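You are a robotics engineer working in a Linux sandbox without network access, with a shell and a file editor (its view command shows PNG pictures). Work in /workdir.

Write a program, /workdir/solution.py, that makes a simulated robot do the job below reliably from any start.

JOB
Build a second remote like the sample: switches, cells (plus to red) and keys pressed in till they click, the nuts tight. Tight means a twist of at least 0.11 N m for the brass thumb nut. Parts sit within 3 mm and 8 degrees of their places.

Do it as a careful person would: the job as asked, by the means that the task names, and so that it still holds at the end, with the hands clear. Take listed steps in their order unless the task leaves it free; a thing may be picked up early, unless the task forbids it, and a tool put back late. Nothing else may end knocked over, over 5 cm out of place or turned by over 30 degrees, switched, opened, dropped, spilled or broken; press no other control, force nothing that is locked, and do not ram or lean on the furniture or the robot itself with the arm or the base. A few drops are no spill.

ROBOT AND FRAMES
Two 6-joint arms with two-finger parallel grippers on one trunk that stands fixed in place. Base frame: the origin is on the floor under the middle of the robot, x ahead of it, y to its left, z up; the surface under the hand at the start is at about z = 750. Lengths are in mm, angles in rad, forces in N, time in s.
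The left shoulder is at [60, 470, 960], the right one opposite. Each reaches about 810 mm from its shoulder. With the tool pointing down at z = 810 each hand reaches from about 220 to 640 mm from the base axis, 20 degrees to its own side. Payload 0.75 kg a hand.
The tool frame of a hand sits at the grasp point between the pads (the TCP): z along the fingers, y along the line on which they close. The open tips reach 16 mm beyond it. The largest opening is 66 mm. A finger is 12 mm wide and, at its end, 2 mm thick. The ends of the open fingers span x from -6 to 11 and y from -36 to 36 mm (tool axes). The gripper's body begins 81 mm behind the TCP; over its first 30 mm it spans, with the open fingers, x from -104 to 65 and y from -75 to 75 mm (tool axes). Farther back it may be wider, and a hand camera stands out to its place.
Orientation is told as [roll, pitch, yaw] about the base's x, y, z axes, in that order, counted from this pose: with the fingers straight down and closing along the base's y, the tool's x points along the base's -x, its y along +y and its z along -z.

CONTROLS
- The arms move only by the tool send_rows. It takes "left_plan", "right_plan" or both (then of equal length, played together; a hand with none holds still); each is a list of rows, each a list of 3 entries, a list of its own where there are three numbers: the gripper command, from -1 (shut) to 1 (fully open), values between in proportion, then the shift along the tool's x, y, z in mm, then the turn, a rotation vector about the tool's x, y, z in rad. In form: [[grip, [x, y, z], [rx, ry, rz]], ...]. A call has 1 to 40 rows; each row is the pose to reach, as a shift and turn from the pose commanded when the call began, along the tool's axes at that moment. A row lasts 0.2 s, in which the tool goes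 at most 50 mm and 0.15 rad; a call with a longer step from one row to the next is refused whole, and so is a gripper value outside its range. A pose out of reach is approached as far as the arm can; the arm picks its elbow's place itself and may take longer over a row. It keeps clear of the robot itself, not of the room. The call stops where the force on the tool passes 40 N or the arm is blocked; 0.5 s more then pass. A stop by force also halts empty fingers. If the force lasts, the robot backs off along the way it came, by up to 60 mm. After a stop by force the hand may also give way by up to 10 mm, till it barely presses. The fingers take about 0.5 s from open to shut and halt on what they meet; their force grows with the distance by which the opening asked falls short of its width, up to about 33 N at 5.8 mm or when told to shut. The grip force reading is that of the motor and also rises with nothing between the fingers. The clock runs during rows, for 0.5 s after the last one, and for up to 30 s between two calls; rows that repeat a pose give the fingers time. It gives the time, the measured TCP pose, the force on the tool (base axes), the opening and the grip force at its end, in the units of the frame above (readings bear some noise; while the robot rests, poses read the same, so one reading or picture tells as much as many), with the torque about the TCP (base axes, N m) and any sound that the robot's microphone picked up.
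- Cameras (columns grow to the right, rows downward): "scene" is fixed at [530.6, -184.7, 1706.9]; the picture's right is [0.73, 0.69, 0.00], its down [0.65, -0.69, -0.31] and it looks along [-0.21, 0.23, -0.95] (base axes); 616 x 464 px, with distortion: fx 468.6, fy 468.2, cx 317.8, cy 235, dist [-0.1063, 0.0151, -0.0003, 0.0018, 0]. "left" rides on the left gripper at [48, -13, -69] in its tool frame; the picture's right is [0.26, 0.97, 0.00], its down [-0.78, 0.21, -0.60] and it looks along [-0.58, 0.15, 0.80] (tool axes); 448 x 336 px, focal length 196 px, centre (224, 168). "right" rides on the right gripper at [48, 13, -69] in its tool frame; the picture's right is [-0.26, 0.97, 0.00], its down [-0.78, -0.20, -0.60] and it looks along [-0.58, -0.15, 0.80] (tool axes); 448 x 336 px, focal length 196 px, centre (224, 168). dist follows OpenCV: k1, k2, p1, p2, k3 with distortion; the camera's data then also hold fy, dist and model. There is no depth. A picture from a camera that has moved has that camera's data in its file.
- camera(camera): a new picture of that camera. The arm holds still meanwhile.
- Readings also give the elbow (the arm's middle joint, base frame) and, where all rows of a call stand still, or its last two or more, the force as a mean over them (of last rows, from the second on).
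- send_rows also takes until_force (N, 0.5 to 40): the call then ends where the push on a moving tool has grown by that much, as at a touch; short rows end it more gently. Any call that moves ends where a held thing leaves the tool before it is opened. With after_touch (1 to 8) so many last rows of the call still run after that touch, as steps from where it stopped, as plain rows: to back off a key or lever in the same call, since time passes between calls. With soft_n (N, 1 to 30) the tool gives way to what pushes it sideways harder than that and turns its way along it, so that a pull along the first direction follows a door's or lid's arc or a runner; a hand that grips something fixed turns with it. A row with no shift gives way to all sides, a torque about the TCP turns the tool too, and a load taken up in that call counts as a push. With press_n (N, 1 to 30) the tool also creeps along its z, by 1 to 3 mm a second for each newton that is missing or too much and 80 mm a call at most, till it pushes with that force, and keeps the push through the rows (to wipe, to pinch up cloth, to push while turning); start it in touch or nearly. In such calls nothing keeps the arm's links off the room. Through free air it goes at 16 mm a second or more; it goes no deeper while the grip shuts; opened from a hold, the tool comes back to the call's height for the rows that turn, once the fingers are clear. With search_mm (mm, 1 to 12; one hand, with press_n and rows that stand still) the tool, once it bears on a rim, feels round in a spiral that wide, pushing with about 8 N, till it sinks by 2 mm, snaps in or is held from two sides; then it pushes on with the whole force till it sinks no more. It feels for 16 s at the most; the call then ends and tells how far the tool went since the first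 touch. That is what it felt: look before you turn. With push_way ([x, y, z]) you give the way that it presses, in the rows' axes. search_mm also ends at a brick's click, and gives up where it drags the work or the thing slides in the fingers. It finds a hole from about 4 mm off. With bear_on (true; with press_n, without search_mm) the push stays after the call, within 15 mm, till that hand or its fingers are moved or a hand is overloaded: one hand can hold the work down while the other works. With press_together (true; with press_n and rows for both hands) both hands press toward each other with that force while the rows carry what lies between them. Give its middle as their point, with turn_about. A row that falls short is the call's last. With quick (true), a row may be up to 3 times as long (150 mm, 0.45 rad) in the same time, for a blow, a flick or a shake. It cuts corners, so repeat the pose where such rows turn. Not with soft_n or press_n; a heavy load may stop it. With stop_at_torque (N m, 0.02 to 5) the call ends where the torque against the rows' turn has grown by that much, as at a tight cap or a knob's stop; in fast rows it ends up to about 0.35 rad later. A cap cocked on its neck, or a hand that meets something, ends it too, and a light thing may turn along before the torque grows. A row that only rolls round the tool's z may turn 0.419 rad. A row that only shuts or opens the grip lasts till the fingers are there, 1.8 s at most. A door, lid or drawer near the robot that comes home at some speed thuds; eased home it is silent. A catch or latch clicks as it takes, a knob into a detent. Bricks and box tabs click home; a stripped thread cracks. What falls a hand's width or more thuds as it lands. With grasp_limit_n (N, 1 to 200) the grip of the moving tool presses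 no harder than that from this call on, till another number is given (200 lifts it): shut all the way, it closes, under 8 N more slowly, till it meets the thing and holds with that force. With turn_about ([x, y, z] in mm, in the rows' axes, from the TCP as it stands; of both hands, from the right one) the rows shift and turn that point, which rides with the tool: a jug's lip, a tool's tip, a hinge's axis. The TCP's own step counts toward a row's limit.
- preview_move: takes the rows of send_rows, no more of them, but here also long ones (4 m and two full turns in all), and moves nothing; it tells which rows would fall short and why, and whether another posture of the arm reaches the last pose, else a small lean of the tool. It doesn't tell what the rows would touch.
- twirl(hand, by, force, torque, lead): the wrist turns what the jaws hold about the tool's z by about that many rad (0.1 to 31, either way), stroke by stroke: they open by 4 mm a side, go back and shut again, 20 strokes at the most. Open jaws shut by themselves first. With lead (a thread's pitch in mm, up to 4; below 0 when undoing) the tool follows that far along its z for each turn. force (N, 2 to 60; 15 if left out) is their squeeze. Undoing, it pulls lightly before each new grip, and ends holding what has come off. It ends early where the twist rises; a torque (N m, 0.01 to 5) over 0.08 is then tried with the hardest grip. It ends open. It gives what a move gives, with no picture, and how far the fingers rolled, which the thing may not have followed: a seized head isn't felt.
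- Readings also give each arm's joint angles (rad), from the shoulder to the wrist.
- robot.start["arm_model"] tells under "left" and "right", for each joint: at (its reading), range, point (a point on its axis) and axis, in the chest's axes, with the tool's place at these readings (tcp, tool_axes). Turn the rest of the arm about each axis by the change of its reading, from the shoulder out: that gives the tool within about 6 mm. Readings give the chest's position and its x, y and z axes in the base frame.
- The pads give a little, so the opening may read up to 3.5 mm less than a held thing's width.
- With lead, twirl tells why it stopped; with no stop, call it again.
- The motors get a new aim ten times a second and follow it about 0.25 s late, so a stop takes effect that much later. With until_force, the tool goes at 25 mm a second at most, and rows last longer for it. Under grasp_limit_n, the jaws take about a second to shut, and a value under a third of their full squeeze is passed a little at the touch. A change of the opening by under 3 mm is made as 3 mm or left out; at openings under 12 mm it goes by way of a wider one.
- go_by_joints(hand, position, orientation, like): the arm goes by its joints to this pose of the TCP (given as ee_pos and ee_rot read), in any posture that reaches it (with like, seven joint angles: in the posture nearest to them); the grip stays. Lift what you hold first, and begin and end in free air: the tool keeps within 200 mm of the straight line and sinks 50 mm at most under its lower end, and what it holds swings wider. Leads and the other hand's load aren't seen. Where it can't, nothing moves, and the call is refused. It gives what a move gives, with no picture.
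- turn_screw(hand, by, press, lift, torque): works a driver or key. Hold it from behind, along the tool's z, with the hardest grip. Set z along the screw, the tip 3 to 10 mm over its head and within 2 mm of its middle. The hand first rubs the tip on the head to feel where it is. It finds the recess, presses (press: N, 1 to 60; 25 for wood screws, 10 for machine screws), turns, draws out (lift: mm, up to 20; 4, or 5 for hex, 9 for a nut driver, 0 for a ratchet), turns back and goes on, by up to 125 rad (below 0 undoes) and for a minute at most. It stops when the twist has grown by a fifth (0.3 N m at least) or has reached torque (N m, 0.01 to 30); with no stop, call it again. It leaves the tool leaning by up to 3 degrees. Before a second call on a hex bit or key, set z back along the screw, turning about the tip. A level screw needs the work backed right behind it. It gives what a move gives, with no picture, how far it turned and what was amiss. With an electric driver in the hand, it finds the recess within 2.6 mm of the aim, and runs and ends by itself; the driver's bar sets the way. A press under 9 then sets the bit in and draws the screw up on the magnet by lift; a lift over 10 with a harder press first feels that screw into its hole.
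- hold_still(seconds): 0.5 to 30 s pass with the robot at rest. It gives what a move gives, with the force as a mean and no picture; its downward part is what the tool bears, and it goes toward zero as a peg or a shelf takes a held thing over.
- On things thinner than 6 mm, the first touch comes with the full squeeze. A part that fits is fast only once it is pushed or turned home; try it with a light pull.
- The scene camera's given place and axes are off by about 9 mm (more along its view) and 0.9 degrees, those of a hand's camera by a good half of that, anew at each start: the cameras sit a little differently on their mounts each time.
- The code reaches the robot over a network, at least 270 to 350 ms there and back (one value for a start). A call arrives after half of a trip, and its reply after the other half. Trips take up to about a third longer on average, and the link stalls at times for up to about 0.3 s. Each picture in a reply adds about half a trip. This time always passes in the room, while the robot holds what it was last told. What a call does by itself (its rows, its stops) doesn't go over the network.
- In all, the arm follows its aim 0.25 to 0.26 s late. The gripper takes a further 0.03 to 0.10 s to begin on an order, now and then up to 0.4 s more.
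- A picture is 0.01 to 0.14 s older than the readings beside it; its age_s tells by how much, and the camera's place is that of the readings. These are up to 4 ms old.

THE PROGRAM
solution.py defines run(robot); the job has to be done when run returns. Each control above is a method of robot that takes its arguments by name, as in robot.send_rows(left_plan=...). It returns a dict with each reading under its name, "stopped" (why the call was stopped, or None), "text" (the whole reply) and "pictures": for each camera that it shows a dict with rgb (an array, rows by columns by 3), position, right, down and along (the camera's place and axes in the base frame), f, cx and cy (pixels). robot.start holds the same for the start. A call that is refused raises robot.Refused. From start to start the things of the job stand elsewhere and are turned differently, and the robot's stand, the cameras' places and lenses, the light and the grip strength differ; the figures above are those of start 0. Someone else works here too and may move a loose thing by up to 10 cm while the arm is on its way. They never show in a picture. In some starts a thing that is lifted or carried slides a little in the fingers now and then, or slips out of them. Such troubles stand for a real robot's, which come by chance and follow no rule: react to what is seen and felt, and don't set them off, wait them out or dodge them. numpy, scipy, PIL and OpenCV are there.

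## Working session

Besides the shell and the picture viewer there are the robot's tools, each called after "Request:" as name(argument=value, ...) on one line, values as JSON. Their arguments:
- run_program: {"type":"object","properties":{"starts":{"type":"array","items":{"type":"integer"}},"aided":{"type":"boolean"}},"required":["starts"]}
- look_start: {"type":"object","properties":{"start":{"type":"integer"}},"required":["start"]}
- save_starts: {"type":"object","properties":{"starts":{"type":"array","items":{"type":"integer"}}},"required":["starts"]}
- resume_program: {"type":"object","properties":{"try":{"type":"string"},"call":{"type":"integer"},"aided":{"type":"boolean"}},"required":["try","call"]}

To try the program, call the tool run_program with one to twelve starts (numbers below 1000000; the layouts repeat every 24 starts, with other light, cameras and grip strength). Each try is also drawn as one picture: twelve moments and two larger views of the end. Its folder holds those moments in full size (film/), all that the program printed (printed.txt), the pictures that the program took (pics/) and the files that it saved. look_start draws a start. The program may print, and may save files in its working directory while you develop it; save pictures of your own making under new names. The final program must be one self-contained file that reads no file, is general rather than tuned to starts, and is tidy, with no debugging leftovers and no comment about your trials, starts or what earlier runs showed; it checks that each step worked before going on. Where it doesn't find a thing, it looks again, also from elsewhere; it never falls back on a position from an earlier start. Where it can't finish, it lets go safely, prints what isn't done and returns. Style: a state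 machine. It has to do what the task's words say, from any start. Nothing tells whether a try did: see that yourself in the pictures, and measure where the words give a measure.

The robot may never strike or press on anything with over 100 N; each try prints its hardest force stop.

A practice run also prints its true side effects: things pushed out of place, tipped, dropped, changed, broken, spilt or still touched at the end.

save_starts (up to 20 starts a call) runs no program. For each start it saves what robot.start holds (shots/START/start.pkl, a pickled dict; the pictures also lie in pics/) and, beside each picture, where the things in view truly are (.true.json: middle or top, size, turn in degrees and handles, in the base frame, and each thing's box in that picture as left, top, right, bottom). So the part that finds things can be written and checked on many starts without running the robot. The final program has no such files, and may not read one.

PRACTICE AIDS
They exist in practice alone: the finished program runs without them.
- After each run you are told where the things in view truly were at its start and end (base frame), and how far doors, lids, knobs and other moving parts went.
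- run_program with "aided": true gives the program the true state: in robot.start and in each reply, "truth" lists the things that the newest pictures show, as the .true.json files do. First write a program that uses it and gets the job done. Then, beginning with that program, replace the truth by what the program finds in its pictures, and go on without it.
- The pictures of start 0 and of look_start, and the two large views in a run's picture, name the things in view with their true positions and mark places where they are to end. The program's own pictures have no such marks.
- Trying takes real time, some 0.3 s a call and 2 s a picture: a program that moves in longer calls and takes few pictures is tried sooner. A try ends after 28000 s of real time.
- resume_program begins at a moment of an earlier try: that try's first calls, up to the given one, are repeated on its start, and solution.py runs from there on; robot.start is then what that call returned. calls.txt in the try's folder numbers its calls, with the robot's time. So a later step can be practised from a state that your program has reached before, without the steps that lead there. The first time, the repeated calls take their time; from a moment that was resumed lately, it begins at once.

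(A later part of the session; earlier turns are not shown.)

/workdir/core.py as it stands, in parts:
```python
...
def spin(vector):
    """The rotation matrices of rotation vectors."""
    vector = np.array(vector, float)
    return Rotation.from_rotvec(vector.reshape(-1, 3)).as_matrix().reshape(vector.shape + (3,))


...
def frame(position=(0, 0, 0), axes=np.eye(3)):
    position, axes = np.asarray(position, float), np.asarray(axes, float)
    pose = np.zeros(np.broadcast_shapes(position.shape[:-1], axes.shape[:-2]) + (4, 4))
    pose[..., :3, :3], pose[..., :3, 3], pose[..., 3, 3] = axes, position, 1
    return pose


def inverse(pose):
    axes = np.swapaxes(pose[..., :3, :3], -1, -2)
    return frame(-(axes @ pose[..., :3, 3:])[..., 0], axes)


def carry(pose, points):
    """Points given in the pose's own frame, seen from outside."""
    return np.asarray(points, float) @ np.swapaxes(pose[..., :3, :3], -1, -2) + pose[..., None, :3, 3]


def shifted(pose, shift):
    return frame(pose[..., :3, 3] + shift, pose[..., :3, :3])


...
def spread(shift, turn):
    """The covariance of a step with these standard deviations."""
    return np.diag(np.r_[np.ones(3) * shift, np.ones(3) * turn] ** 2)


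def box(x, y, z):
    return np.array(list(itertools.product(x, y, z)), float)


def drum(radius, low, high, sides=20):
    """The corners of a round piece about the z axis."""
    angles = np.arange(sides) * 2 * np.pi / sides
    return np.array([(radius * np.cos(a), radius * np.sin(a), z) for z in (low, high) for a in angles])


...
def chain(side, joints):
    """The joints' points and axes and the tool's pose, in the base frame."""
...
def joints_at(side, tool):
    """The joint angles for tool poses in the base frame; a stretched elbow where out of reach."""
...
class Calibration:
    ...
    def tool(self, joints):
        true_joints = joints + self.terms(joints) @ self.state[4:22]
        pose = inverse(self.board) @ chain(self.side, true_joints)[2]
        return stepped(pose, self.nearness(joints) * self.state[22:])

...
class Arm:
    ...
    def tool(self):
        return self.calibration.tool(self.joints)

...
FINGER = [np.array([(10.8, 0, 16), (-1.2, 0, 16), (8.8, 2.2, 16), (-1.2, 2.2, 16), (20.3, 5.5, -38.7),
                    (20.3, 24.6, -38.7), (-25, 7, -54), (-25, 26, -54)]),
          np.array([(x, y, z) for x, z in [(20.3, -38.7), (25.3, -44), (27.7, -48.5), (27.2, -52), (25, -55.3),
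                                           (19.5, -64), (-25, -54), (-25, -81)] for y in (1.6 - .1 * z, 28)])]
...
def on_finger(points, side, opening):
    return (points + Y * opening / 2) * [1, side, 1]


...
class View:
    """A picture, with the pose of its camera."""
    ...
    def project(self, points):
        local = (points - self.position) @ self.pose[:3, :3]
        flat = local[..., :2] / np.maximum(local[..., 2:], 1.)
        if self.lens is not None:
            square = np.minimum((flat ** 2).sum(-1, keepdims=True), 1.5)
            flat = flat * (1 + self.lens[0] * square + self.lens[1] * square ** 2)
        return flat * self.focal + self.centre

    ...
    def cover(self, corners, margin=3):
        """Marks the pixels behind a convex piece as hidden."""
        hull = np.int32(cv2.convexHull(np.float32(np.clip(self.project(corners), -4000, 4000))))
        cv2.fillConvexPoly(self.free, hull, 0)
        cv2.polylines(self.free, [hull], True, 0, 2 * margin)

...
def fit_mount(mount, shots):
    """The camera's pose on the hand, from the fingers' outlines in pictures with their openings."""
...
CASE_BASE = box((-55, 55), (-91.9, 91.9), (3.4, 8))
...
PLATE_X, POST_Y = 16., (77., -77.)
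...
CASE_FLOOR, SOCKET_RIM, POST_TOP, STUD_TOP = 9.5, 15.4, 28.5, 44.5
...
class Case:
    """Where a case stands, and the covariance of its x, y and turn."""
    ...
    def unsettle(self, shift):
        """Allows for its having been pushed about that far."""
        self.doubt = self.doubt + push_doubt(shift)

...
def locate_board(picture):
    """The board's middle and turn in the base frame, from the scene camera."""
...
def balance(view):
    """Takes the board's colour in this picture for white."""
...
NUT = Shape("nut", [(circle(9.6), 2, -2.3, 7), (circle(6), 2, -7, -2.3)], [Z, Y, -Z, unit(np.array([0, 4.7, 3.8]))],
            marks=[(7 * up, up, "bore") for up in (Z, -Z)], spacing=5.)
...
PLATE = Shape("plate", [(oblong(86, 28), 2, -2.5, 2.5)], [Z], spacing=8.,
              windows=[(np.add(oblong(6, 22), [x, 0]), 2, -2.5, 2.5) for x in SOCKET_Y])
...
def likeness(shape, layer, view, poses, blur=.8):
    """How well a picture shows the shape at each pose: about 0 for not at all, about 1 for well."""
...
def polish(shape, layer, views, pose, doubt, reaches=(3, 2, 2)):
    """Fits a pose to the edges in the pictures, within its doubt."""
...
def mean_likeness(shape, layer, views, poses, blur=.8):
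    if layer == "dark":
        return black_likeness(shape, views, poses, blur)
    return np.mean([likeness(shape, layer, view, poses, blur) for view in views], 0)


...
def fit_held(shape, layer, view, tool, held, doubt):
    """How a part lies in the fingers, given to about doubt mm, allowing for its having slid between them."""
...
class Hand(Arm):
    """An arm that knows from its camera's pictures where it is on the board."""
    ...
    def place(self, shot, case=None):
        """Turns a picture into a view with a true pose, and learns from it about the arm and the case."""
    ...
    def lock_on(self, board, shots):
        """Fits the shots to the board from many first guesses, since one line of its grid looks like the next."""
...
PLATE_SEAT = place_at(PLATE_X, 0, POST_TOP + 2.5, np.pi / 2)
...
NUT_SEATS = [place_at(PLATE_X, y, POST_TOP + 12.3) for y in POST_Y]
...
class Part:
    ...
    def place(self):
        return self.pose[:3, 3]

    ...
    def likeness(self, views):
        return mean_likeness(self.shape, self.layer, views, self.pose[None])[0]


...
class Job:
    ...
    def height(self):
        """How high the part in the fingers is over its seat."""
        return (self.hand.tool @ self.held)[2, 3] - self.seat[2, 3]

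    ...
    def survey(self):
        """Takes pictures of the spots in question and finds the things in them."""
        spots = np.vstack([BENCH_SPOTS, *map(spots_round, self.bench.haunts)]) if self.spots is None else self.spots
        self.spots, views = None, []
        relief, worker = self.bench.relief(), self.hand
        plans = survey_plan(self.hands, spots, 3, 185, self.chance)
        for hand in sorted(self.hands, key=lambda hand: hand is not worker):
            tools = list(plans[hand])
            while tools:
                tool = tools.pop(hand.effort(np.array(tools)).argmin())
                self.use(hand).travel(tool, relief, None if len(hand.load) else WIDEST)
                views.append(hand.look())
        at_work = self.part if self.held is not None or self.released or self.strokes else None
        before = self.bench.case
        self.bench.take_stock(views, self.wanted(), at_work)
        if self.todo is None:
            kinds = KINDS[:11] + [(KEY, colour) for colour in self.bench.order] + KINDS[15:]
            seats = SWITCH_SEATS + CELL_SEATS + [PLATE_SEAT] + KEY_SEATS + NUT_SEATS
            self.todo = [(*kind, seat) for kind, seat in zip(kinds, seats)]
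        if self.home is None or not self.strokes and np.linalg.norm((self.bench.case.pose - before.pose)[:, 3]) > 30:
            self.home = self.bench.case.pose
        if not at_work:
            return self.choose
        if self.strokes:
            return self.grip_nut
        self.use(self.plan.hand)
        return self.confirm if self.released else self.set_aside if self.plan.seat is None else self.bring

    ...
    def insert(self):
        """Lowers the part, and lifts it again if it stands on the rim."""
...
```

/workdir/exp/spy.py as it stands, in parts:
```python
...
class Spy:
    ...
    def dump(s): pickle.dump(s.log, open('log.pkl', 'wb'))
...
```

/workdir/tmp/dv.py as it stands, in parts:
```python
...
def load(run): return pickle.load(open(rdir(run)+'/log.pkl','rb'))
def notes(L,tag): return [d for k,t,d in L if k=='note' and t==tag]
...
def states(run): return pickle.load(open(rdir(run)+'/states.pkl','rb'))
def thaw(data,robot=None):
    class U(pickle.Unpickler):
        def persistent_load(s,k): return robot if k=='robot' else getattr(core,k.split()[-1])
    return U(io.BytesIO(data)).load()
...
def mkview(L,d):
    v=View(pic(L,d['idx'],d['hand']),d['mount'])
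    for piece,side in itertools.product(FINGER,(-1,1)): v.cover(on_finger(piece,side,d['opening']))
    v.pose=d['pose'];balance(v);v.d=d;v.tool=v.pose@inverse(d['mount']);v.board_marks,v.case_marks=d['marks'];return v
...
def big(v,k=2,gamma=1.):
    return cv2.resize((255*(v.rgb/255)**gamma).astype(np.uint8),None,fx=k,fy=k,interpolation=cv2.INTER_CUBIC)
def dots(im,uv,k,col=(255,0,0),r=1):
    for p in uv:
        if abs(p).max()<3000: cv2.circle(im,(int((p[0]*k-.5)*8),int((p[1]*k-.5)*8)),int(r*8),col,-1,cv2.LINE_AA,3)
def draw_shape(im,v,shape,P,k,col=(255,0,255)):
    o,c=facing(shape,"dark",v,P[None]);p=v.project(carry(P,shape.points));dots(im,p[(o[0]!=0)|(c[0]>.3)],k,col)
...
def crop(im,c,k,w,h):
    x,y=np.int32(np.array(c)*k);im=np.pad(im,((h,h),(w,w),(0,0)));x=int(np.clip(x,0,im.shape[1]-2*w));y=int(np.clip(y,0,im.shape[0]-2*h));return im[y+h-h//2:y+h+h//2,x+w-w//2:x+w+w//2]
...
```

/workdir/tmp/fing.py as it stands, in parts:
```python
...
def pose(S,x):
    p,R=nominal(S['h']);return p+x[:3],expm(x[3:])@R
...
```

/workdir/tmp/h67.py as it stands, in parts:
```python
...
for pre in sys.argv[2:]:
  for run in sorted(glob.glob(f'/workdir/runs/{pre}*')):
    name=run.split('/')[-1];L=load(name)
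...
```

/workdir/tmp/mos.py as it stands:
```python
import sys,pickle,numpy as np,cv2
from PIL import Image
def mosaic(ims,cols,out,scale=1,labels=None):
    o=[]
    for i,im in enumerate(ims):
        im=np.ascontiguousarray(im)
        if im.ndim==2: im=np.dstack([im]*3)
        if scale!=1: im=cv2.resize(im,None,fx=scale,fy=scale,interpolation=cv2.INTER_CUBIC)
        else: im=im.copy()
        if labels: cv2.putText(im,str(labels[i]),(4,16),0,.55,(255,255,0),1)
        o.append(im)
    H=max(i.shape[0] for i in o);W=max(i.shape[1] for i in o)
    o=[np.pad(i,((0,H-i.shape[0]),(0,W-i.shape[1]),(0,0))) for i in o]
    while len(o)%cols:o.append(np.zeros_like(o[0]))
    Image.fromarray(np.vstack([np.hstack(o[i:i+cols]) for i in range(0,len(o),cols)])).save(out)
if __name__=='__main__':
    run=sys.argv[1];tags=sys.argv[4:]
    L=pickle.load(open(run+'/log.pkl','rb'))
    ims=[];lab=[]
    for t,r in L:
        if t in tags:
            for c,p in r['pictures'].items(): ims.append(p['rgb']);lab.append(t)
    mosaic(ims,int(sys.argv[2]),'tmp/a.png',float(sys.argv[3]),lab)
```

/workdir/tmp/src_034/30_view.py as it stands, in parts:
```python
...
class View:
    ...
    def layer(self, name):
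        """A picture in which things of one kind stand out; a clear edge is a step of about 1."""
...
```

```bash
cd /workdir/tmp; cat > n1.py <<'E'
from dv import *
for pre in sys.argv[1:]:
  for run in sorted(glob.glob(f'/workdir/runs/{pre}*')):
    name=run.split('/')[-1]
    try: S=states(name); L=load(name)
    except Exception as e: continue
    out=[]
    for i,(n,s,d) in enumerate(S):
        if s=='bring':
            try: j=thaw(d)
            except Exception: continue
            if j.part.shape is not NUT: continue
            nx=[t[1] for t in S[i+1:]]
            k=min([nx.index(x) for x in('record','recover','grip_nut') if x in nx] or [0])
            j2=thaw(S[i+k][2])
            h=j2.held
            out.append(f"{j.hand.name[0]} ins{nx[:k].count('insert')} {nx[k][:4]} "+(f"h={j2.height():.1f} held {h[:3,3].round(1)} lean {np.degrees(np.arccos(-h[2,2])):.0f} n{n}" if h is not None else ''))
    G=[d for d in notes(L,'look') if d['tag']=='grip_nut']
    lk=[]
    for d in G:
        if d['part'][0]!='nut': continue
        v=mkview(L,d); 
        guess=frame(d['part'][2][:3,3])
        seat=min([d['case']@s for s in NUT_SEATS],key=lambda s:np.linalg.norm(s[:3,3]-guess[:3,3])); guess[:2,3]=seat[:2,3]
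        P=polish(NUT,'yellow',[v],guess,spread([.4,.4,2],.003),(4,3,2)); lk.append(mean_likeness(NUT,'yellow',[v],P[None])[0])
    print(name,'|'.join(out),' lk',np.round(np.sort(lk)[:3],2),len(lk),flush=True)
E
python3 n1.py 028 029 030
```

```text
028_start295 l ins1 grip h=4.7 held [ 5.3 -0.  16.8] lean 10 n733|l ins1 grip h=4.3 held [ 4.4 -0.  17.3] lean 0 n1014  lk [0.84 0.93 0.94] 14
028_start296 r ins1 grip h=4.5 held [ 4.2 -0.1 17.8] lean 15 n913|l ins1 grip h=4.1 held [ 5.3  0.  18.7] lean 0 n1190  lk [1.   1.02 1.02] 14
028_start298 r ins1 grip h=5.2 held [ 4.  -0.  17.4] lean 15 n1198|l ins1 grip h=4.1 held [ 5.1  0.1 17.4] lean 10 n1499  lk [1.27 1.28 1.28] 14
028_start302 l ins1 grip h=4.7 held [ 2.8  0.  19. ] lean 10 n811|l ins1 grip h=4.0 held [ 6.3 -0.1 18.3] lean 0 n1090  lk [0.42 0.77 0.77] 14
028_start303 r ins1 grip h=1.9 held [ 3.  -0.1 20.6] lean 5 n1028|l ins1 grip h=4.9 held [ 5. -0. 17.] lean 0 n1321  lk [1.11 1.13 1.18] 14
028_start307 r ins3 grip h=5.2 held [ 4.1  0.  18.2] lean 0 n953|l ins7 reco h=13.3 held [ 2.9  0.  19.3] lean 20 n1231|l ins4 grip h=4.4 held [ 4.6 -0.1 17.8] lean 0 n1353  lk [1.14 1.17 1.25] 14
028_start308 l ins1 grip h=4.5 held [ 4.6 -0.  17.1] lean 0 n957|l ins1 grip h=4.7 held [ 4.2  0.  17.5] lean 0 n1235  lk [0.69 0.72 0.86] 14
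028_start310 r ins1 grip h=4.3 held [ 5.2 -0.  17.2] lean 5 n874|l ins1 grip h=3.3 held [ 5.   0.1 17.1] lean 0 n1136  lk [1.11 1.18 1.18] 14
029_start1008 r ins1 grip h=4.8 held [ 6.7  0.  17. ] lean 20 n779|l ins2 grip h=4.3 held [ 6.  -0.1 17.5] lean 0 n1074  lk [1.17 1.21 1.23] 14
029_start1009 r ins1 grip h=4.1 held [ 4.7 -0.  17.5] lean 5 n835|l ins1 grip h=4.1 held [ 4.7  0.  17.8] lean 0 n1072  lk [1.16 1.17 1.18] 14
029_start1010 r ins1 grip h=3.9 held [ 4.7  0.  16.9] lean 0 n849|l ins1 grip h=4.4 held [ 5.1  0.  17.2] lean 5 n1079  lk [1.16 1.18 1.22] 14
029_start1019 r ins1 grip h=5.1 held [ 5.1  0.  17.3] lean 10 n828|l ins1 grip h=4.1 held [ 4.5  0.  17.4] lean 0 n1111  lk [1.1  1.12 1.14] 14
029_start1021 l ins1 grip h=4.2 held [ 4.7  0.  18.1] lean 0 n861|r ins3 grip h=5.4 held [ 4.7 -0.  18. ] lean 21 n1064  lk [1.11 1.15 1.15] 14
029_start1026 r ins1 grip h=5.0 held [ 3.6 -0.  17.4] lean 15 n883|l ins1 grip h=4.6 held [ 4.9 -0.  17.2] lean 0 n1183  lk [1.09 1.15 1.25] 14
029_start1027 r ins1 grip h=4.9 held [ 5.3  0.1 17.7] lean 0 n1029|l ins1 grip h=3.9 held [ 4.6 -0.  18.1] lean 5 n1294  lk [0.55 1.19 1.21] 14
029_start1031 l ins1 grip h=6.1 held [ 4.4  0.  15.8] lean 0 n845|l ins1 grip h=4.1 held [ 4.9 -0.  18.7] lean 0 n1114  lk [0.93 0.99 1.04] 14
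030_start1202 r ins1 grip h=4.6 held [ 4.5 -0.  17.4] lean 0 n670|l ins1 grip h=4.6 held [ 5.   0.  17.9] lean 0 n893  lk [1.09 1.14 1.14] 15
030_start1203   lk [] 0
030_start1204 r ins1 grip h=4.7 held [ 4.5 -0.1 16.6] lean 5 n825|l ins1 grip h=3.3 held [ 4.6  0.1 18.2] lean 15 n1049  lk [1.06 1.09 1.11] 15
030_start1205 r ins6 grip h=7.3 held [ 7.9 -0.  17.8] lean 25 n763|l ins1 grip h=4.5 held [ 5.4  0.  18.7] lean 0 n1031  lk [0.89 0.91 0.91] 14
030_start1206 l ins1 grip h=4.9 held [ 5.5 -0.  17.7] lean 0 n883|r ins1 grip h=5.0 held [ 3.3  0.  16.7] lean 5 n1131  lk [1.21 1.22 1.26] 14
030_start1209 r ins1 grip h=3.5 held [ 3.7 -0.  16.7] lean 0 n793|l ins1 grip h=4.7 held [ 4.6 -0.1 16.4] lean 0 n1073  lk [1.12 1.13 1.14] 14
030_start1212 r ins1 grip h=5.0 held [ 4.1  0.1 17.3] lean 15 n817|l ins1 grip h=4.9 held [ 5.5 -0.1 18.5] lean 0 n1130  lk [1.13 1.13 1.16] 14
030_start1219 r ins1 grip h=4.7 held [ 4.4  0.  16.8] lean 0 n739|l ins1 grip h=4.6 held [ 5.4 -0.  18.9] lean 0 n969  lk [1.14 1.18 1.24] 14
```

Request:
save_starts(starts=[2422])

```text
shots/2422: start.pkl, pics/000_scene.true.json, pics/000_right.true.json, pics/000_left.true.json
```

```bash
cd /workdir/tmp; cat > n2.py <<'E'
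from dv import *
import json
start=pickle.load(open('/workdir/shots/2422/start.pkl','rb'))
class R: pass
robot=R(); robot.start=start
h=Hand(robot,'right')
def cam(p): return frame(p['position'],np.c_[p['right'],p['down'],p['along']])
tool0=chain(-1,h.joints)[2]; given=inverse(tool0)@cam(start['pictures']['right'])
d='/workdir/runs/035_start2422/pics/'
def shot(n,opening):
    p=json.load(open(d+f'{n:03d}_right.json')); p['rgb']=cv2.imread(d+f'{n:03d}_right.png')[...,::-1].copy()
    t=cam(p)@inverse(given); u,_,w=np.linalg.svd(t[:3,:3]); t[:3,:3]=u@w
    return p,joints_at(-1,t),opening
board=locate_board(start['pictures']['scene'])
shots=[shot(n,o) for n,o in zip((16,19,21,23,27),(66,50,36,66,24))]
h.mount=fit_mount(h.mount,[(View(p,h.mount),o) for p,_,o in shots]); h.lock_on(board,shots)
for n in (30,32,35,37,40,42,45,778,780,798,800,843,845): 
    v=h.place(shot(n,66)); print(n,v.board_marks,end='; ')
O=np.array([484-60,-170+220,759])
case=Case(frame(np.r_[435-16-O[0],52.8-O[1],0],spin(Z*np.radians(-2.5)))); case.unsettle(3)
case.solids=[CASE_BASE,carry(PLATE_SEAT,PLATE.corners)]
ims=[]
held=frame([4.8,0,17.5],np.diag([-1.,1,-1]))
for n,o in ((908,24),(917,24),(853,19),(855,19),(865,19),(870,19),(877,19),(885,19),(894,19),(908,24),(917,24)):
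    h.load=carry(held,np.vstack([NUT.corners,NUT.points])) if o==19 else np.zeros((0,3))
    s=shot(n,o); v=h.place(s,case); v.tool=v.pose@inverse(h.mount)
    im=big(v,4); st=carry(case.pose,np.vstack([drum(2.5,33.5,STUD_TOP,8)+[PLATE_X,-77,0]])); dots(im,v.project(st),4,(255,0,0))
    txt=''
    if o==19:
        if n==853:
            held=frame([4.8,0,17.5],v.tool[:3,:3].T)
            for _ in range(3): held=fit_held(NUT,'yellow',v,v.tool,held,1.5)
        held=fit_held(NUT,'yellow',v,v.tool,held,.5); P=v.tool@held; draw_shape(im,v,NUT,P,4)
        txt=f'held {held[:3,3]} nut axis {P[:3,2]} boss off {carry(inverse(case.pose@NUT_SEATS[1])@P,[[0,0,-7]])[0]} lk {mean_likeness(NUT,"yellow",[v],P[None])[0]:.2f}'
    else:
        P=polish(NUT,'yellow',[v],shifted(case.pose@NUT_SEATS[1],5*Z),spread([.4,.4,2],.003),(4,3,2)); txt=f'lk {mean_likeness(NUT,"yellow",[v],P[None])[0]:.2f}'
    print(n,v.board_marks,v.case_marks,case.pose[:2,3],round(np.degrees(np.arctan2(case.pose[1,0],case.pose[0,0])),2),v.tool[:3,2],txt)
    ims.append(crop(im,v.project(st.mean(0)[None])[0],4,440,440))
mosaic(ims[2:10],4,'a.png')
E
python3 n2.py
```

```text
30 452; 32 212; 35 405; 37 380; 40 283; 42 388; 45 206; 778 186; 780 195; 798 132; 800 190; 843 60; 845 180; 908 190 185 [-4.86  3.47] -2.58 [-0.01  0.   -1.  ] lk -0.01
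917 232 192 [-4.8   3.45] -2.6 [-0.    0.01 -1.  ] lk -0.00
853 309 122 [-5.24  2.72] -2.76 [ 0.14 -0.08 -0.99] held [ 5.97 -0.4  22.73] nut axis [-0.49  0.32  0.81] boss off [ 3.15 -2.15  9.2 ] lk 1.00
855 300 122 [-5.09  2.83] -2.79 [-0.09  0.05 -0.99] held [ 5.94 -0.44 22.71] nut axis [-0.29  0.2   0.93] boss off [ 2.26 -2.8   7.33] lk 0.99
865 306 131 [-5.08  2.82] -2.78 [-0.08  0.06 -0.99] held [ 5.96 -0.45 22.7 ] nut axis [-0.29  0.2   0.93] boss off [ 2.43 -1.35  7.4 ] lk 0.99
870 315 116 [-5.08  2.81] -2.8 [-0.09  0.05 -0.99] held [ 5.96 -0.46 22.68] nut axis [-0.3   0.19  0.94] boss off [ 3.78 -3.28 11.91] lk 0.99
877 322 132 [-5.06  2.81] -2.76 [-0.08  0.06 -0.99] held [ 5.86 -0.49 22.64] nut axis [-0.29  0.2   0.93] boss off [ 3.87 -0.05  8.87] lk 0.99
885 287 133 [-5.01  2.98] -2.78 [-0.08  0.06 -1.  ] held [ 5.71 -0.48 22.59] nut axis [-0.29  0.21  0.93] boss off [ 1.61 -2.04  8.16] lk 0.97
894 297 117 [-4.65  3.44] -2.65 [-0.09  0.05 -0.99] held [ 5.68 -0.49 22.56] nut axis [-0.31  0.17  0.93] boss off [ 4.88 -2.22 11.56] lk 0.97
908 191 184 [-4.8   3.44] -2.61 [-0.01  0.   -1.  ] lk -0.01
917 236 193 [-4.78  3.43] -2.61 [-0.    0.01 -1.  ] lk -0.00
```

View /workdir/tmp/a.png

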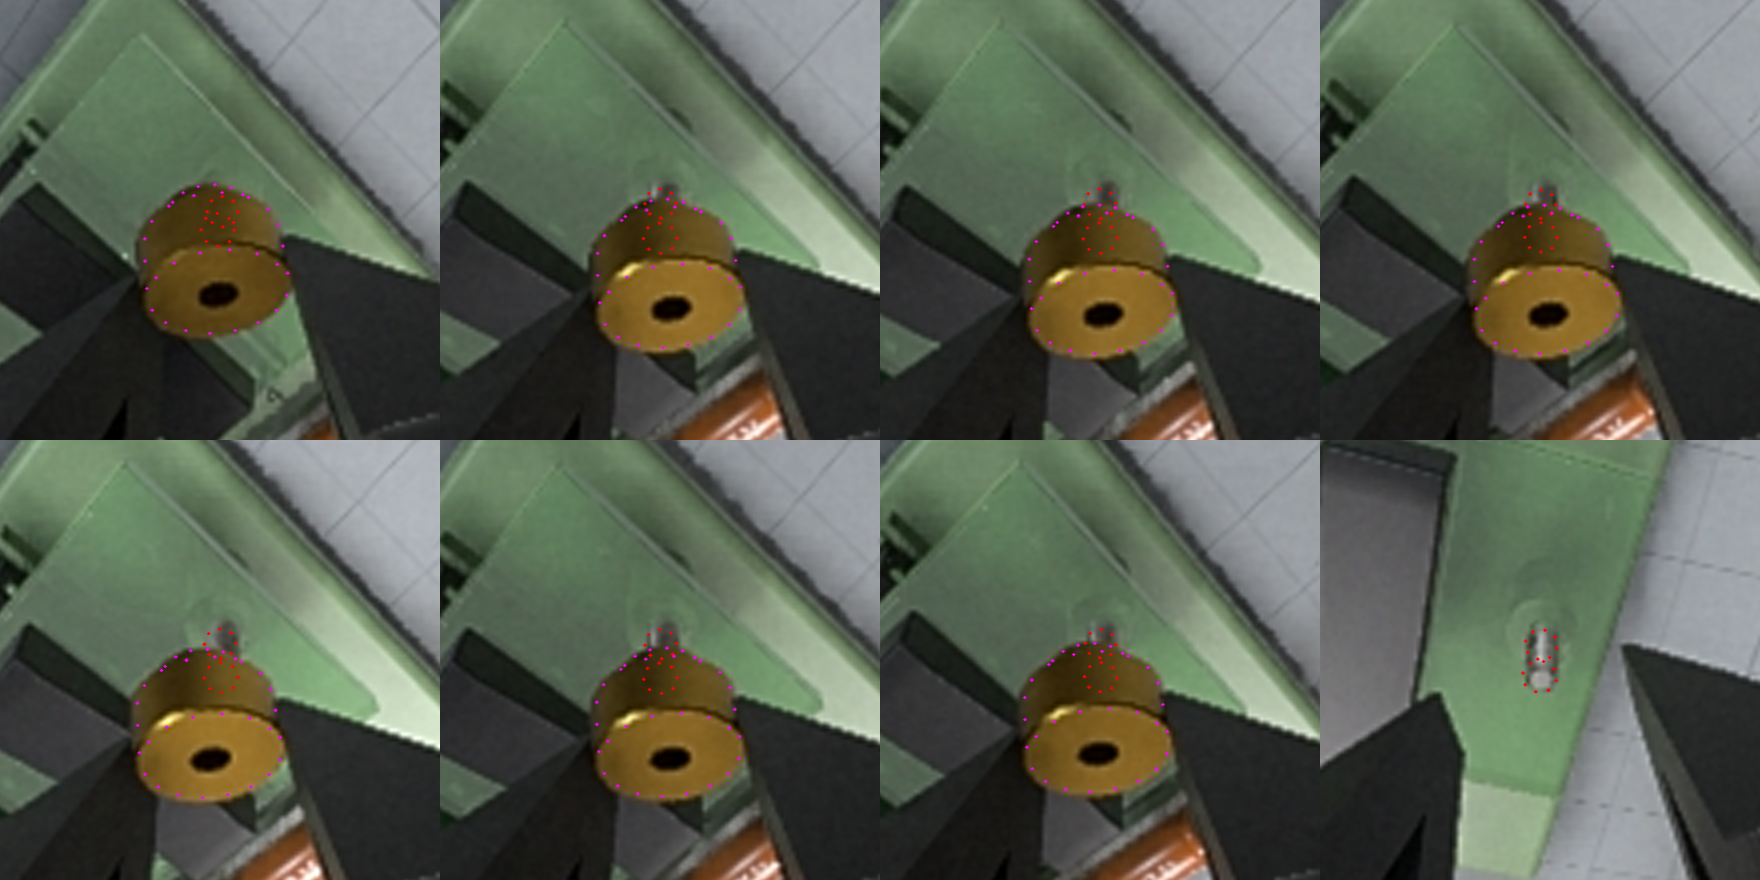

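```bash
cd /workdir/tmp; cat > n3.py <<'E'
from dv import *
import os
D=[]
for pre in ('026','027','028','029','030'):
  for run in sorted(glob.glob(f'/workdir/runs/{pre}*')):
    name=run.split('/')[-1]
    try: L=load(name)
    except Exception as e: continue
    N=notes(L,'look')
    for d in N:
        if d['tag'] in('bring','aim','put_down') and d['part'] and d['part'][0]=='nut' and d['held'] is not None:
            D.append((name,d,L[d['idx']][2]['pictures'][d['hand']]))
pickle.dump(D,open('nutviews.pkl','wb')); print(len(D))
E
python3 n3.py; cat > n4.py <<'E'
from dv import *
D=pickle.load(open('nutviews.pkl','rb'))
def mk(d,p):
    v=View(dict(p,rgb=cv2.imdecode(p['rgb'],1)),d['mount'])
    for piece,side in itertools.product(FINGER,(-1,1)): v.cover(on_finger(piece,side,d['opening']))
    v.pose=d['pose'];balance(v);v.d=d;v.tool=v.pose@inverse(d['mount']);return v
def lean(h): return np.degrees(np.arctan2(h[0,2],-h[2,2]))
def cands(shape,layer,view,tool,held,doubt,turn=.45):
    to_board = np.kron(np.eye(2), tool[:3, :3])
    kept = polish(shape, layer, [view], tool @ held, doubt ** 2 * to_board @ spread([1, .45, .7], [.014, .017, .017]) @ to_board.T)
    steps = np.insert(box(np.arange(-9, 9.1, 1.5), np.arange(-4, 8.1, 2), np.arange(-turn, turn+.01, .09)), [1, 2, 3], 0, 1)
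    poses = tool @ frame(held[:3, 3] + steps[:, :3], spin(steps[:, 3:]) @ held[:3, :3])
    scores = likeness(shape, layer, view, poses, 1.6) - np.abs(steps) @ [.01, 0, .015, 0, .2, 0]
    slid = polish(shape, layer, [view], poses[scores.argmax()], to_board @ spread([1.5, .3, 1.5], [.01, .06, .02]) @ to_board.T, (4, 3, 2))
    free=slid
    for _ in range(2): free = polish(shape, layer, [view], free, to_board @ spread([2.5, .3, 2.5], [.01, .25, .02]) @ to_board.T, (3, 2))
    return np.array([kept,slid,free])
if __name__=='__main__':
  for name,d,p in D:
    if d['tag']=='put_down': continue
    v=mk(d,p); C=cands(NUT,'yellow',v,v.tool,d['held'],.7 if d['tag']=='bring' else .5); H=inverse(v.tool)@C; lk=likeness(NUT,'yellow',v,C)
    print(name[1:3],name[9:],d['n'],d['tag'][0],f"{lean(d['held']):.0f} |",' | '.join(f"{lean(h):.0f} {h[0,3]:.1f} {h[2,3]:.1f} {l:.2f}" for h,l in zip(H,lk)))
E
python3 n4.py > n4.txt; wc -l n4.txt; grep -v "^2[67]" n4.txt
```

```text
147
113 n4.txt
28 295 736 b 10 | 10 5.5 16.9 0.51 | 16 4.5 16.9 0.58 | 22 3.8 16.9 0.59
28 295 738 a 10 | 10 5.3 16.8 0.51 | 5 5.4 16.5 0.51 | 12 5.3 15.8 0.55
28 295 1016 b 0 | 0 4.4 17.4 0.47 | -0 4.6 17.0 0.47 | -0 5.1 16.1 0.47
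28 295 1018 a 0 | 0 4.4 17.3 0.53 | 10 4.3 16.9 0.55 | 3 5.0 16.1 0.55
28 296 916 b 15 | 15 4.1 17.8 0.43 | 21 4.0 17.8 0.45 | 21 3.8 18.0 0.45
28 296 918 a 15 | 15 4.2 17.8 0.43 | 20 4.0 17.8 0.46 | 21 3.9 17.9 0.45
28 296 1192 b -0 | -0 5.3 18.7 0.55 | -16 5.5 18.5 0.63 | -18 6.0 17.6 0.64
28 296 1194 a -0 | -0 5.3 18.7 0.55 | -16 5.4 18.6 0.63 | -17 5.9 17.9 0.63
28 298 1201 b 15 | 15 4.0 17.4 0.46 | 15 3.9 17.6 0.47 | 22 2.5 18.7 0.52
28 298 1203 a 15 | 15 4.0 17.4 0.47 | 15 3.6 17.7 0.49 | 24 2.4 18.4 0.52
28 298 1501 b -10 | -10 5.1 17.4 0.80 | 0 4.8 17.7 0.90 | -9 4.7 18.0 0.86
28 298 1503 a -10 | -10 5.1 17.4 0.85 | 0 4.8 17.8 0.94 | -13 5.0 17.6 0.86
28 302 814 b 10 | 10 2.7 18.9 0.38 | 5 3.0 20.9 0.45 | 4 3.3 20.5 0.44
28 302 816 a 10 | 10 2.8 19.0 0.35 | 10 2.9 21.0 0.43 | 12 2.9 21.0 0.44
28 302 1092 b -0 | -0 6.3 18.3 0.59 | -0 5.7 19.8 0.57 | 3 5.7 19.6 0.60
28 302 1094 a -0 | -0 6.3 18.3 0.58 | -0 5.7 19.7 0.55 | -1 5.9 19.3 0.54
28 303 1030 b 10 | 10 4.4 18.3 0.56 | 6 2.8 20.8 0.59 | 10 2.7 20.7 0.50
28 303 1032 a 10 | 10 4.4 18.3 0.59 | 5 3.0 20.6 0.78 | 10 2.7 20.8 0.62
28 303 1323 b -0 | -0 4.9 17.0 0.47 | 0 4.3 18.7 0.51 | 2 4.2 18.7 0.51
28 303 1325 a -0 | -0 5.0 17.0 0.48 | -0 4.3 18.6 0.50 | -1 4.3 18.6 0.50
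28 307 955 b -0 | -0 4.3 18.3 0.44 | -0 4.3 17.9 0.45 | -1 4.5 17.6 0.44
28 307 957 a -0 | -0 4.2 18.3 0.49 | -0 4.2 17.9 0.48 | 1 4.5 17.0 0.45
28 307 966 a -0 | -0 4.1 18.2 0.46 | -0 4.2 17.9 0.45 | 0 4.5 17.4 0.44
28 307 972 a -0 | -0 4.1 18.2 0.46 | -0 4.2 17.9 0.45 | 1 4.5 17.3 0.43
28 307 1234 b 20 | 20 2.6 19.2 0.39 | 15 3.1 19.5 0.43 | 15 3.2 20.2 0.45
28 307 1236 a 20 | 20 2.7 19.2 0.34 | 25 3.0 19.3 0.43 | 27 2.9 19.3 0.43
28 307 1246 a 20 | 20 2.7 19.3 0.34 | 25 3.0 19.4 0.43 | 26 2.8 19.9 0.44
28 307 1254 a 20 | 20 2.8 19.3 0.38 | 25 3.0 19.3 0.44 | 26 2.9 19.4 0.44
28 307 1262 a 20 | 20 2.8 19.3 0.34 | 25 3.1 19.4 0.43 | 23 3.1 20.0 0.43
28 307 1270 a 20 | 20 2.8 19.3 0.36 | 25 3.0 19.4 0.44 | 25 2.9 19.9 0.44
28 307 1275 a 20 | 20 2.8 19.3 0.37 | 20 3.2 19.5 0.43 | 25 2.9 19.9 0.44
28 307 1281 a 20 | 20 2.9 19.3 0.34 | 25 3.0 19.4 0.43 | 25 2.9 19.9 0.44
28 307 1355 b 0 | 0 4.8 17.7 0.57 | -5 4.6 18.0 0.59 | -2 4.2 18.8 0.59
28 307 1357 a 0 | 0 4.7 17.7 0.57 | 0 4.5 18.0 0.58 | 1 4.3 18.5 0.59
28 307 1362 a 0 | 0 4.7 17.7 0.58 | 0 4.5 18.1 0.59 | -0 4.3 18.4 0.60
28 307 1370 a 0 | 0 4.7 17.8 0.58 | -0 4.6 18.0 0.59 | -3 4.4 18.3 0.59
28 307 1378 a 0 | 0 4.6 17.8 0.58 | 0 4.5 18.1 0.59 | -2 4.3 18.6 0.59
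28 308 959 b -0 | 0 4.6 17.1 0.53 | -0 3.0 20.4 0.60 | 0 3.9 18.4 0.52
28 308 961 a 0 | 0 4.6 17.1 0.52 | -0 2.8 20.5 0.56 | -2 3.9 18.3 0.57
28 308 1237 b 0 | 0 4.2 17.5 0.54 | -0 4.3 17.1 0.54 | -0 4.7 16.4 0.54
28 308 1239 a 0 | 0 4.2 17.5 0.58 | 5 4.2 17.1 0.61 | 2 4.7 16.3 0.60
28 310 876 b -5 | -5 5.1 17.2 0.60 | -5 5.2 17.1 0.59 | -3 5.3 16.9 0.56
28 310 878 a -5 | -5 5.2 17.2 0.64 | -5 5.2 17.1 0.63 | -2 5.3 16.8 0.59
28 310 1138 b -0 | 0 5.1 17.1 0.52 | 5 5.0 17.0 0.54 | 5 5.0 17.0 0.54
28 310 1140 a 0 | 0 5.0 17.1 0.51 | 5 5.0 17.0 0.53 | 3 4.9 17.1 0.51
29 1008 781 b -20 | -20 6.7 17.0 0.89 | -20 6.3 18.2 0.91 | -20 6.9 16.9 0.88
29 1008 783 a -20 | -20 6.7 17.0 0.88 | -24 6.9 16.7 0.91 | -19 7.0 16.2 0.76
29 1008 1076 b -0 | -0 6.1 17.5 0.56 | -5 5.5 19.0 0.63 | -3 6.2 17.7 0.55
29 1008 1078 a -0 | -0 6.1 17.5 0.56 | -5 5.1 19.3 0.62 | -5 6.1 17.7 0.58
29 1008 1087 a -0 | -0 6.0 17.5 0.55 | -0 4.8 19.3 0.58 | -4 5.7 17.9 0.58
29 1009 837 b -5 | -5 4.8 17.6 0.60 | -16 5.2 17.5 0.70 | -17 5.4 17.1 0.71
29 1009 839 a -5 | -5 4.7 17.5 0.69 | -15 5.1 17.8 0.77 | -14 5.3 17.2 0.76
29 1009 1074 b 0 | 0 4.7 17.8 0.59 | 0 4.6 18.0 0.59 | 1 4.4 18.3 0.59
29 1009 1076 a 0 | 0 4.7 17.8 0.59 | 0 4.6 17.9 0.59 | 0 4.5 18.1 0.59
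29 1010 851 b 0 | 0 4.7 17.0 0.51 | -0 4.9 16.5 0.51 | -2 5.2 15.9 0.50
29 1010 853 a 0 | 0 4.7 16.9 0.52 | 0 4.9 16.5 0.52 | 0 5.1 16.0 0.51
29 1010 1081 b -5 | -5 5.1 17.1 0.88 | -15 5.4 16.8 0.94 | -8 5.4 17.0 0.85
29 1010 1083 a -5 | -5 5.1 17.2 0.88 | -20 5.4 16.8 0.96 | -10 5.5 16.7 0.85
29 1019 830 b -10 | -10 5.2 17.3 0.82 | -10 4.0 18.9 0.84 | -10 4.9 17.6 0.82
29 1019 832 a -10 | -10 5.1 17.3 0.82 | -20 5.5 17.0 0.85 | -12 5.6 16.4 0.84
29 1019 1113 b 0 | 0 4.5 17.4 0.50 | -20 3.2 21.3 0.57 | -18 3.3 21.1 0.55
29 1019 1115 a 0 | 0 4.5 17.4 0.50 | -20 3.3 19.1 0.61 | -15 4.0 18.8 0.54
29 1021 863 b 0 | 0 4.7 18.0 0.58 | 0 4.6 18.3 0.57 | 3 4.3 18.7 0.55
29 1021 865 a 0 | 0 4.7 18.1 0.58 | -5 4.7 18.2 0.60 | -4 4.5 18.5 0.59
29 1021 1066 b 20 | 20 4.2 17.3 0.49 | 15 6.2 17.8 0.72 | 17 6.2 17.8 0.66
29 1021 1068 a 15 | 15 6.3 17.8 0.72 | 11 6.2 18.2 0.86 | 13 6.0 18.5 0.78
29 1021 1075 a 15 | 15 6.2 17.8 0.40 | 21 4.7 18.0 0.62 | 22 4.4 18.4 0.62
29 1021 1082 a 21 | 21 4.7 18.0 0.65 | 47 4.8 16.0 0.75 | 44 5.1 15.8 0.76
29 1026 885 b 15 | 15 3.5 17.4 0.53 | 16 3.4 17.7 0.53 | 25 2.5 17.9 0.54
29 1026 887 a 15 | 15 3.6 17.4 0.53 | 16 3.5 17.7 0.53 | 22 2.9 17.8 0.53
29 1026 1185 b -0 | -0 5.0 17.2 0.53 | -0 4.8 17.4 0.53 | 0 4.6 17.8 0.54
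29 1026 1187 a -0 | -0 4.9 17.2 0.53 | -0 4.9 17.3 0.53 | -4 4.9 17.4 0.53
29 1027 1031 b 0 | 0 5.2 17.6 0.51 | -5 4.8 18.9 0.53 | -2 5.5 17.4 0.49
29 1027 1033 a 0 | 0 5.3 17.7 0.52 | -20 5.3 17.5 0.58 | -13 5.3 17.5 0.53
29 1027 1297 b 5 | 5 4.7 18.1 0.45 | 5 3.7 18.1 0.56 | 7 3.9 17.8 0.53
29 1027 1299 a 5 | 5 4.6 18.1 0.46 | 5 3.7 18.1 0.57 | 4 4.0 17.8 0.56
29 1031 847 b -0 | -0 4.7 17.7 0.46 | -0 4.4 15.7 0.65 | -2 4.1 16.4 0.64
29 1031 849 a -0 | -0 4.4 15.8 0.74 | 0 4.3 15.9 0.74 | 2 3.8 16.6 0.74
29 1031 1116 b -0 | -0 4.9 18.7 0.53 | 0 4.8 19.1 0.53 | 3 4.3 19.8 0.55
29 1031 1118 a -0 | -0 4.9 18.7 0.53 | -0 4.7 19.1 0.53 | -3 4.5 19.6 0.52
30 1202 672 b 0 | 0 4.6 17.4 0.48 | -21 5.2 17.4 0.54 | -23 5.5 16.6 0.55
30 1202 674 a 0 | 0 4.5 17.4 0.53 | -20 5.0 17.4 0.64 | -23 5.4 17.3 0.59
30 1202 895 b 0 | 0 5.1 17.9 0.57 | 0 4.9 18.2 0.56 | 3 4.3 19.1 0.54
30 1202 897 a 0 | 0 5.0 17.9 0.57 | 0 4.8 18.3 0.56 | 1 4.4 19.0 0.53
30 1204 827 b -5 | -5 4.6 16.6 0.61 | -20 5.1 16.8 0.65 | -20 4.9 17.3 0.66
30 1204 829 a -5 | -5 4.5 16.6 0.63 | -15 4.6 16.5 0.67 | -12 4.6 16.3 0.61
30 1204 1051 b -15 | -15 6.2 18.7 0.34 | -15 4.6 18.2 0.90 | -16 4.7 18.0 0.90
30 1204 1053 a -15 | -15 4.6 18.2 0.90 | -16 4.6 18.2 0.90 | -17 4.7 17.9 0.89
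30 1205 765 b -15 | -15 6.3 17.9 0.60 | -25 7.7 17.7 0.88 | -17 7.5 18.5 0.86
30 1205 767 a -25 | -25 7.7 17.7 0.87 | -25 7.7 17.8 0.88 | -17 7.4 18.7 0.84
30 1205 773 a -25 | -25 7.8 17.7 0.89 | -24 7.3 19.3 0.90 | -16 7.0 19.9 0.86
30 1205 781 a -25 | -25 7.8 17.7 0.90 | -25 7.8 17.8 0.90 | -18 7.8 18.4 0.88
30 1205 789 a -25 | -25 7.8 17.8 0.90 | -25 7.8 17.8 0.90 | -19 7.6 18.8 0.87
30 1205 798 a -25 | -25 7.8 17.7 0.90 | -25 7.8 17.7 0.91 | -19 7.6 18.6 0.87
30 1205 806 a -25 | -25 7.9 17.8 0.92 | -25 7.8 18.1 0.92 | -22 7.3 19.3 0.94
30 1205 1033 b -0 | -0 5.4 18.6 0.55 | -20 6.9 16.4 0.65 | -18 7.0 16.3 0.61
30 1205 1035 a -0 | -0 5.4 18.7 0.60 | -0 5.3 18.9 0.60 | -3 5.1 19.3 0.62
30 1206 885 b 0 | 0 5.4 17.7 0.61 | 0 5.4 17.9 0.61 | -1 5.2 18.3 0.61
30 1206 887 a 0 | 0 5.5 17.7 0.61 | 0 5.4 18.0 0.61 | -0 5.2 18.3 0.61
30 1206 1133 b 5 | 5 3.6 16.8 0.65 | 5 2.8 16.9 0.78 | 3 3.1 16.7 0.77
30 1206 1135 a 5 | 5 3.3 16.7 0.70 | 5 2.9 17.0 0.75 | 2 3.0 17.0 0.75
30 1209 795 b 0 | 0 3.8 16.7 0.54 | 0 3.8 16.3 0.54 | 1 4.0 15.9 0.54
30 1209 797 a 0 | 0 3.7 16.7 0.54 | -21 4.3 16.7 0.56 | -23 4.8 16.2 0.52
30 1209 1075 b -0 | -0 4.7 16.4 0.61 | -21 5.1 16.4 0.64 | -14 5.0 15.7 0.61
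30 1209 1077 a -0 | -0 4.6 16.4 0.75 | -15 4.7 16.0 0.77 | -14 5.1 15.5 0.78
30 1212 820 b 15 | 15 4.0 17.3 0.53 | 15 4.0 17.4 0.53 | 14 3.9 17.9 0.53
30 1212 822 a 15 | 15 4.1 17.3 0.53 | 15 4.0 17.4 0.53 | 14 4.0 17.8 0.53
30 1212 1132 b 0 | 0 5.4 18.4 0.56 | 0 5.2 19.0 0.57 | -1 4.6 20.1 0.56
30 1212 1134 a 0 | 0 5.5 18.5 0.56 | 0 5.2 19.0 0.56 | 5 4.7 19.9 0.58
30 1219 741 b 0 | 0 4.5 16.8 0.54 | -0 3.1 18.5 0.52 | -1 4.4 16.5 0.55
30 1219 743 a 0 | 0 4.4 16.8 0.55 | -0 4.5 16.3 0.55 | -1 4.8 15.6 0.55
30 1219 971 b -0 | -0 5.4 18.8 0.58 | 0 5.2 19.4 0.58 | 2 4.9 20.1 0.58
30 1219 973 a -0 | -0 5.4 18.9 0.57 | -0 5.3 19.3 0.57 | 1 5.0 19.8 0.58
```

```bash
cd /workdir/tmp; sed -n 92,156p ../src/30_view.py; cat > n5.py <<'E'
from n4 import *
want=[('295',736),('296',1192),('307',1236),('1019',1113),('1021',1082),('1202',674),('1205',773),('1209',797),('1008',783),('302',816),('1031',849),('1204',829)]
ims=[];lab=[]
for name,d,p in D:
    if (name[9:],d['n']) in want:
        v=mk(d,p); C=cands(NUT,'yellow',v,v.tool,d['held'],.5)
        c=v.project(C[0][None,:3,3])[0]
        im=big(v,5); draw_shape(im,v,NUT,C[0],5); dots(im,v.project(carry(C[0],[7*Z])),5,(0,255,255),2)
        b=cv2.resize(np.uint8(np.clip(np.dstack([v.layer('bore'),v.layer('yellow')*.7,v.free*.3]),0,1)*255),None,fx=5,fy=5)
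        ims+=[crop(im,c,5,300,300),crop(b,c,5,300,300)];lab+=[f"{name[9:]} {d['n']}",'']
mosaic(ims,6,'a.png',labels=lab)
E
python3 n5.py
```

```text
    def layer(self, name):
        """A picture in which things of one kind stand out; a clear edge is a step of about 1."""
        if name not in self.layers:
            red, green, blue = np.moveaxis(self.rgb / self.white, -1, 0)
            grey = (red + green + blue) / 3
            self.layers[name] = {
                "light": lambda: 1.5 * np.minimum(blue, 1.1),
                "shade": lambda: np.log(grey + .05),
                "dark": lambda: -1.8 * np.sqrt(grey + .01),
                "pale green": lambda: 4 * (green - blue) / (grey + .2),
                "not green": lambda: 4 * (blue - green) / (grey + .2),
                "green": lambda: 2.5 * (green - red) / (grey + .3),
                "red": lambda: 1.5 * (red - green) / (grey + .3),
                "blue": lambda: 3 * (blue - green) / (grey + .3),
                "yellow": lambda: 1.5 * (red - blue) / (grey + .3),
                "orange": lambda: np.clip(7 * (red - green) / (red + green + .1), 0, 1),
                "not black": lambda: self.free * unlike_black(blurred(self.rgb / self.white, 1)),
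                "rivet": lambda: 4 * specks(self.layer("shade")) * np.clip(5 * (.7 - blurred(grey, 3)), 0, 1),
                "button": lambda: 6 * specks(self.layer("red")),
                "bore": lambda: (5 * (blurred(self.layer("shade"), 4) - blurred(self.layer("shade"), 2))
                                 * np.clip(6 * blurred(self.layer("yellow"), 4) - 2.5, 0, 1)),
            }[name]()
        return self.layers[name]

    def gradient(self, name, blur):
        """The layer's slopes as step heights, with none along the board's rim and the fingers."""
        if (name, blur) not in self.layers:
            image = blurred(self.layer(name), blur) * np.float32(2.5 * np.hypot(blur, .9))
            keep = cv2.erode(self.free, np.ones((3, 3)))
            if name in ("dark", "shade"):
                keep = keep & ~self.rim(int(2 * blur + 3))
            self.layers[name, blur] = np.dstack(np.gradient(image)[::-1]) * keep[..., None]
        return self.layers[name, blur]

    def rim(self, width):
        """The pixels on the board's rim."""
        drawn = np.zeros_like(self.free)
        for side in np.split(RIM_POINTS, np.flatnonzero(np.diff(RIM_NORMALS, axis=0).any(1)) + 1):
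            ahead = side[(side - self.position) @ self.pose[:3, 2] > 30]
            cv2.polylines(drawn, [np.int32(8 * self.project(ahead) - 4)], False, 1, width, shift=3)
        return drawn

    def profiles(self, layer, pixels, normals, reach, length=1.5):
        """The layer across edges, in half-pixel steps to 4 px beyond the reach."""
        across = np.arange(-2 * reach - 8, 2 * reach + 9) / 2
        along = np.multiply.outer(np.ones(len(pixels)) * length, [-1, -.5, 0, .5, 1])
        tangents = normals[:, ::-1] * [1, -1]
        places = (pixels[:, None, None] + across[:, None] * normals[:, None, None]
                  + along[:, :, None, None] * tangents[:, None, None])
        values = self.sample(self.layer(layer), places).mean(1)
        values = cv2.GaussianBlur(values, (5, 1), .8) if len(values) else values
        return lambda shift: values[:, 8 + shift:values.shape[1] - 8 + shift]

    def peaks(self, response, pixels, normals, reach):
        """The offset (px) and the height of the best peak of each response within its reach."""
        middle = response.shape[1] // 2
        across = (np.arange(response.shape[1]) - middle) / 2
        score = response * np.exp(-.5 * (across / np.reshape(reach, (-1, 1))) ** 2)
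        crest = (response[:, 1:-1] >= response[:, :-2]) & (response[:, 1:-1] > response[:, 2:])
        crest &= np.abs(across[1:-1]) <= np.reshape(reach, (-1, 1))
        best, rows = np.argmax(score[:, 1:-1] * crest, 1), np.arange(len(response))
        before, top, after = (response[rows, best + k] for k in range(3))
        offsets = across[best + 1] + np.clip((after - before) / (4 * (2 * top - before - after) + 1e-9), -.25, .25)
        return offsets, top * crest[rows, best] * self.shows(pixels + offsets[:, None] * normals)
```

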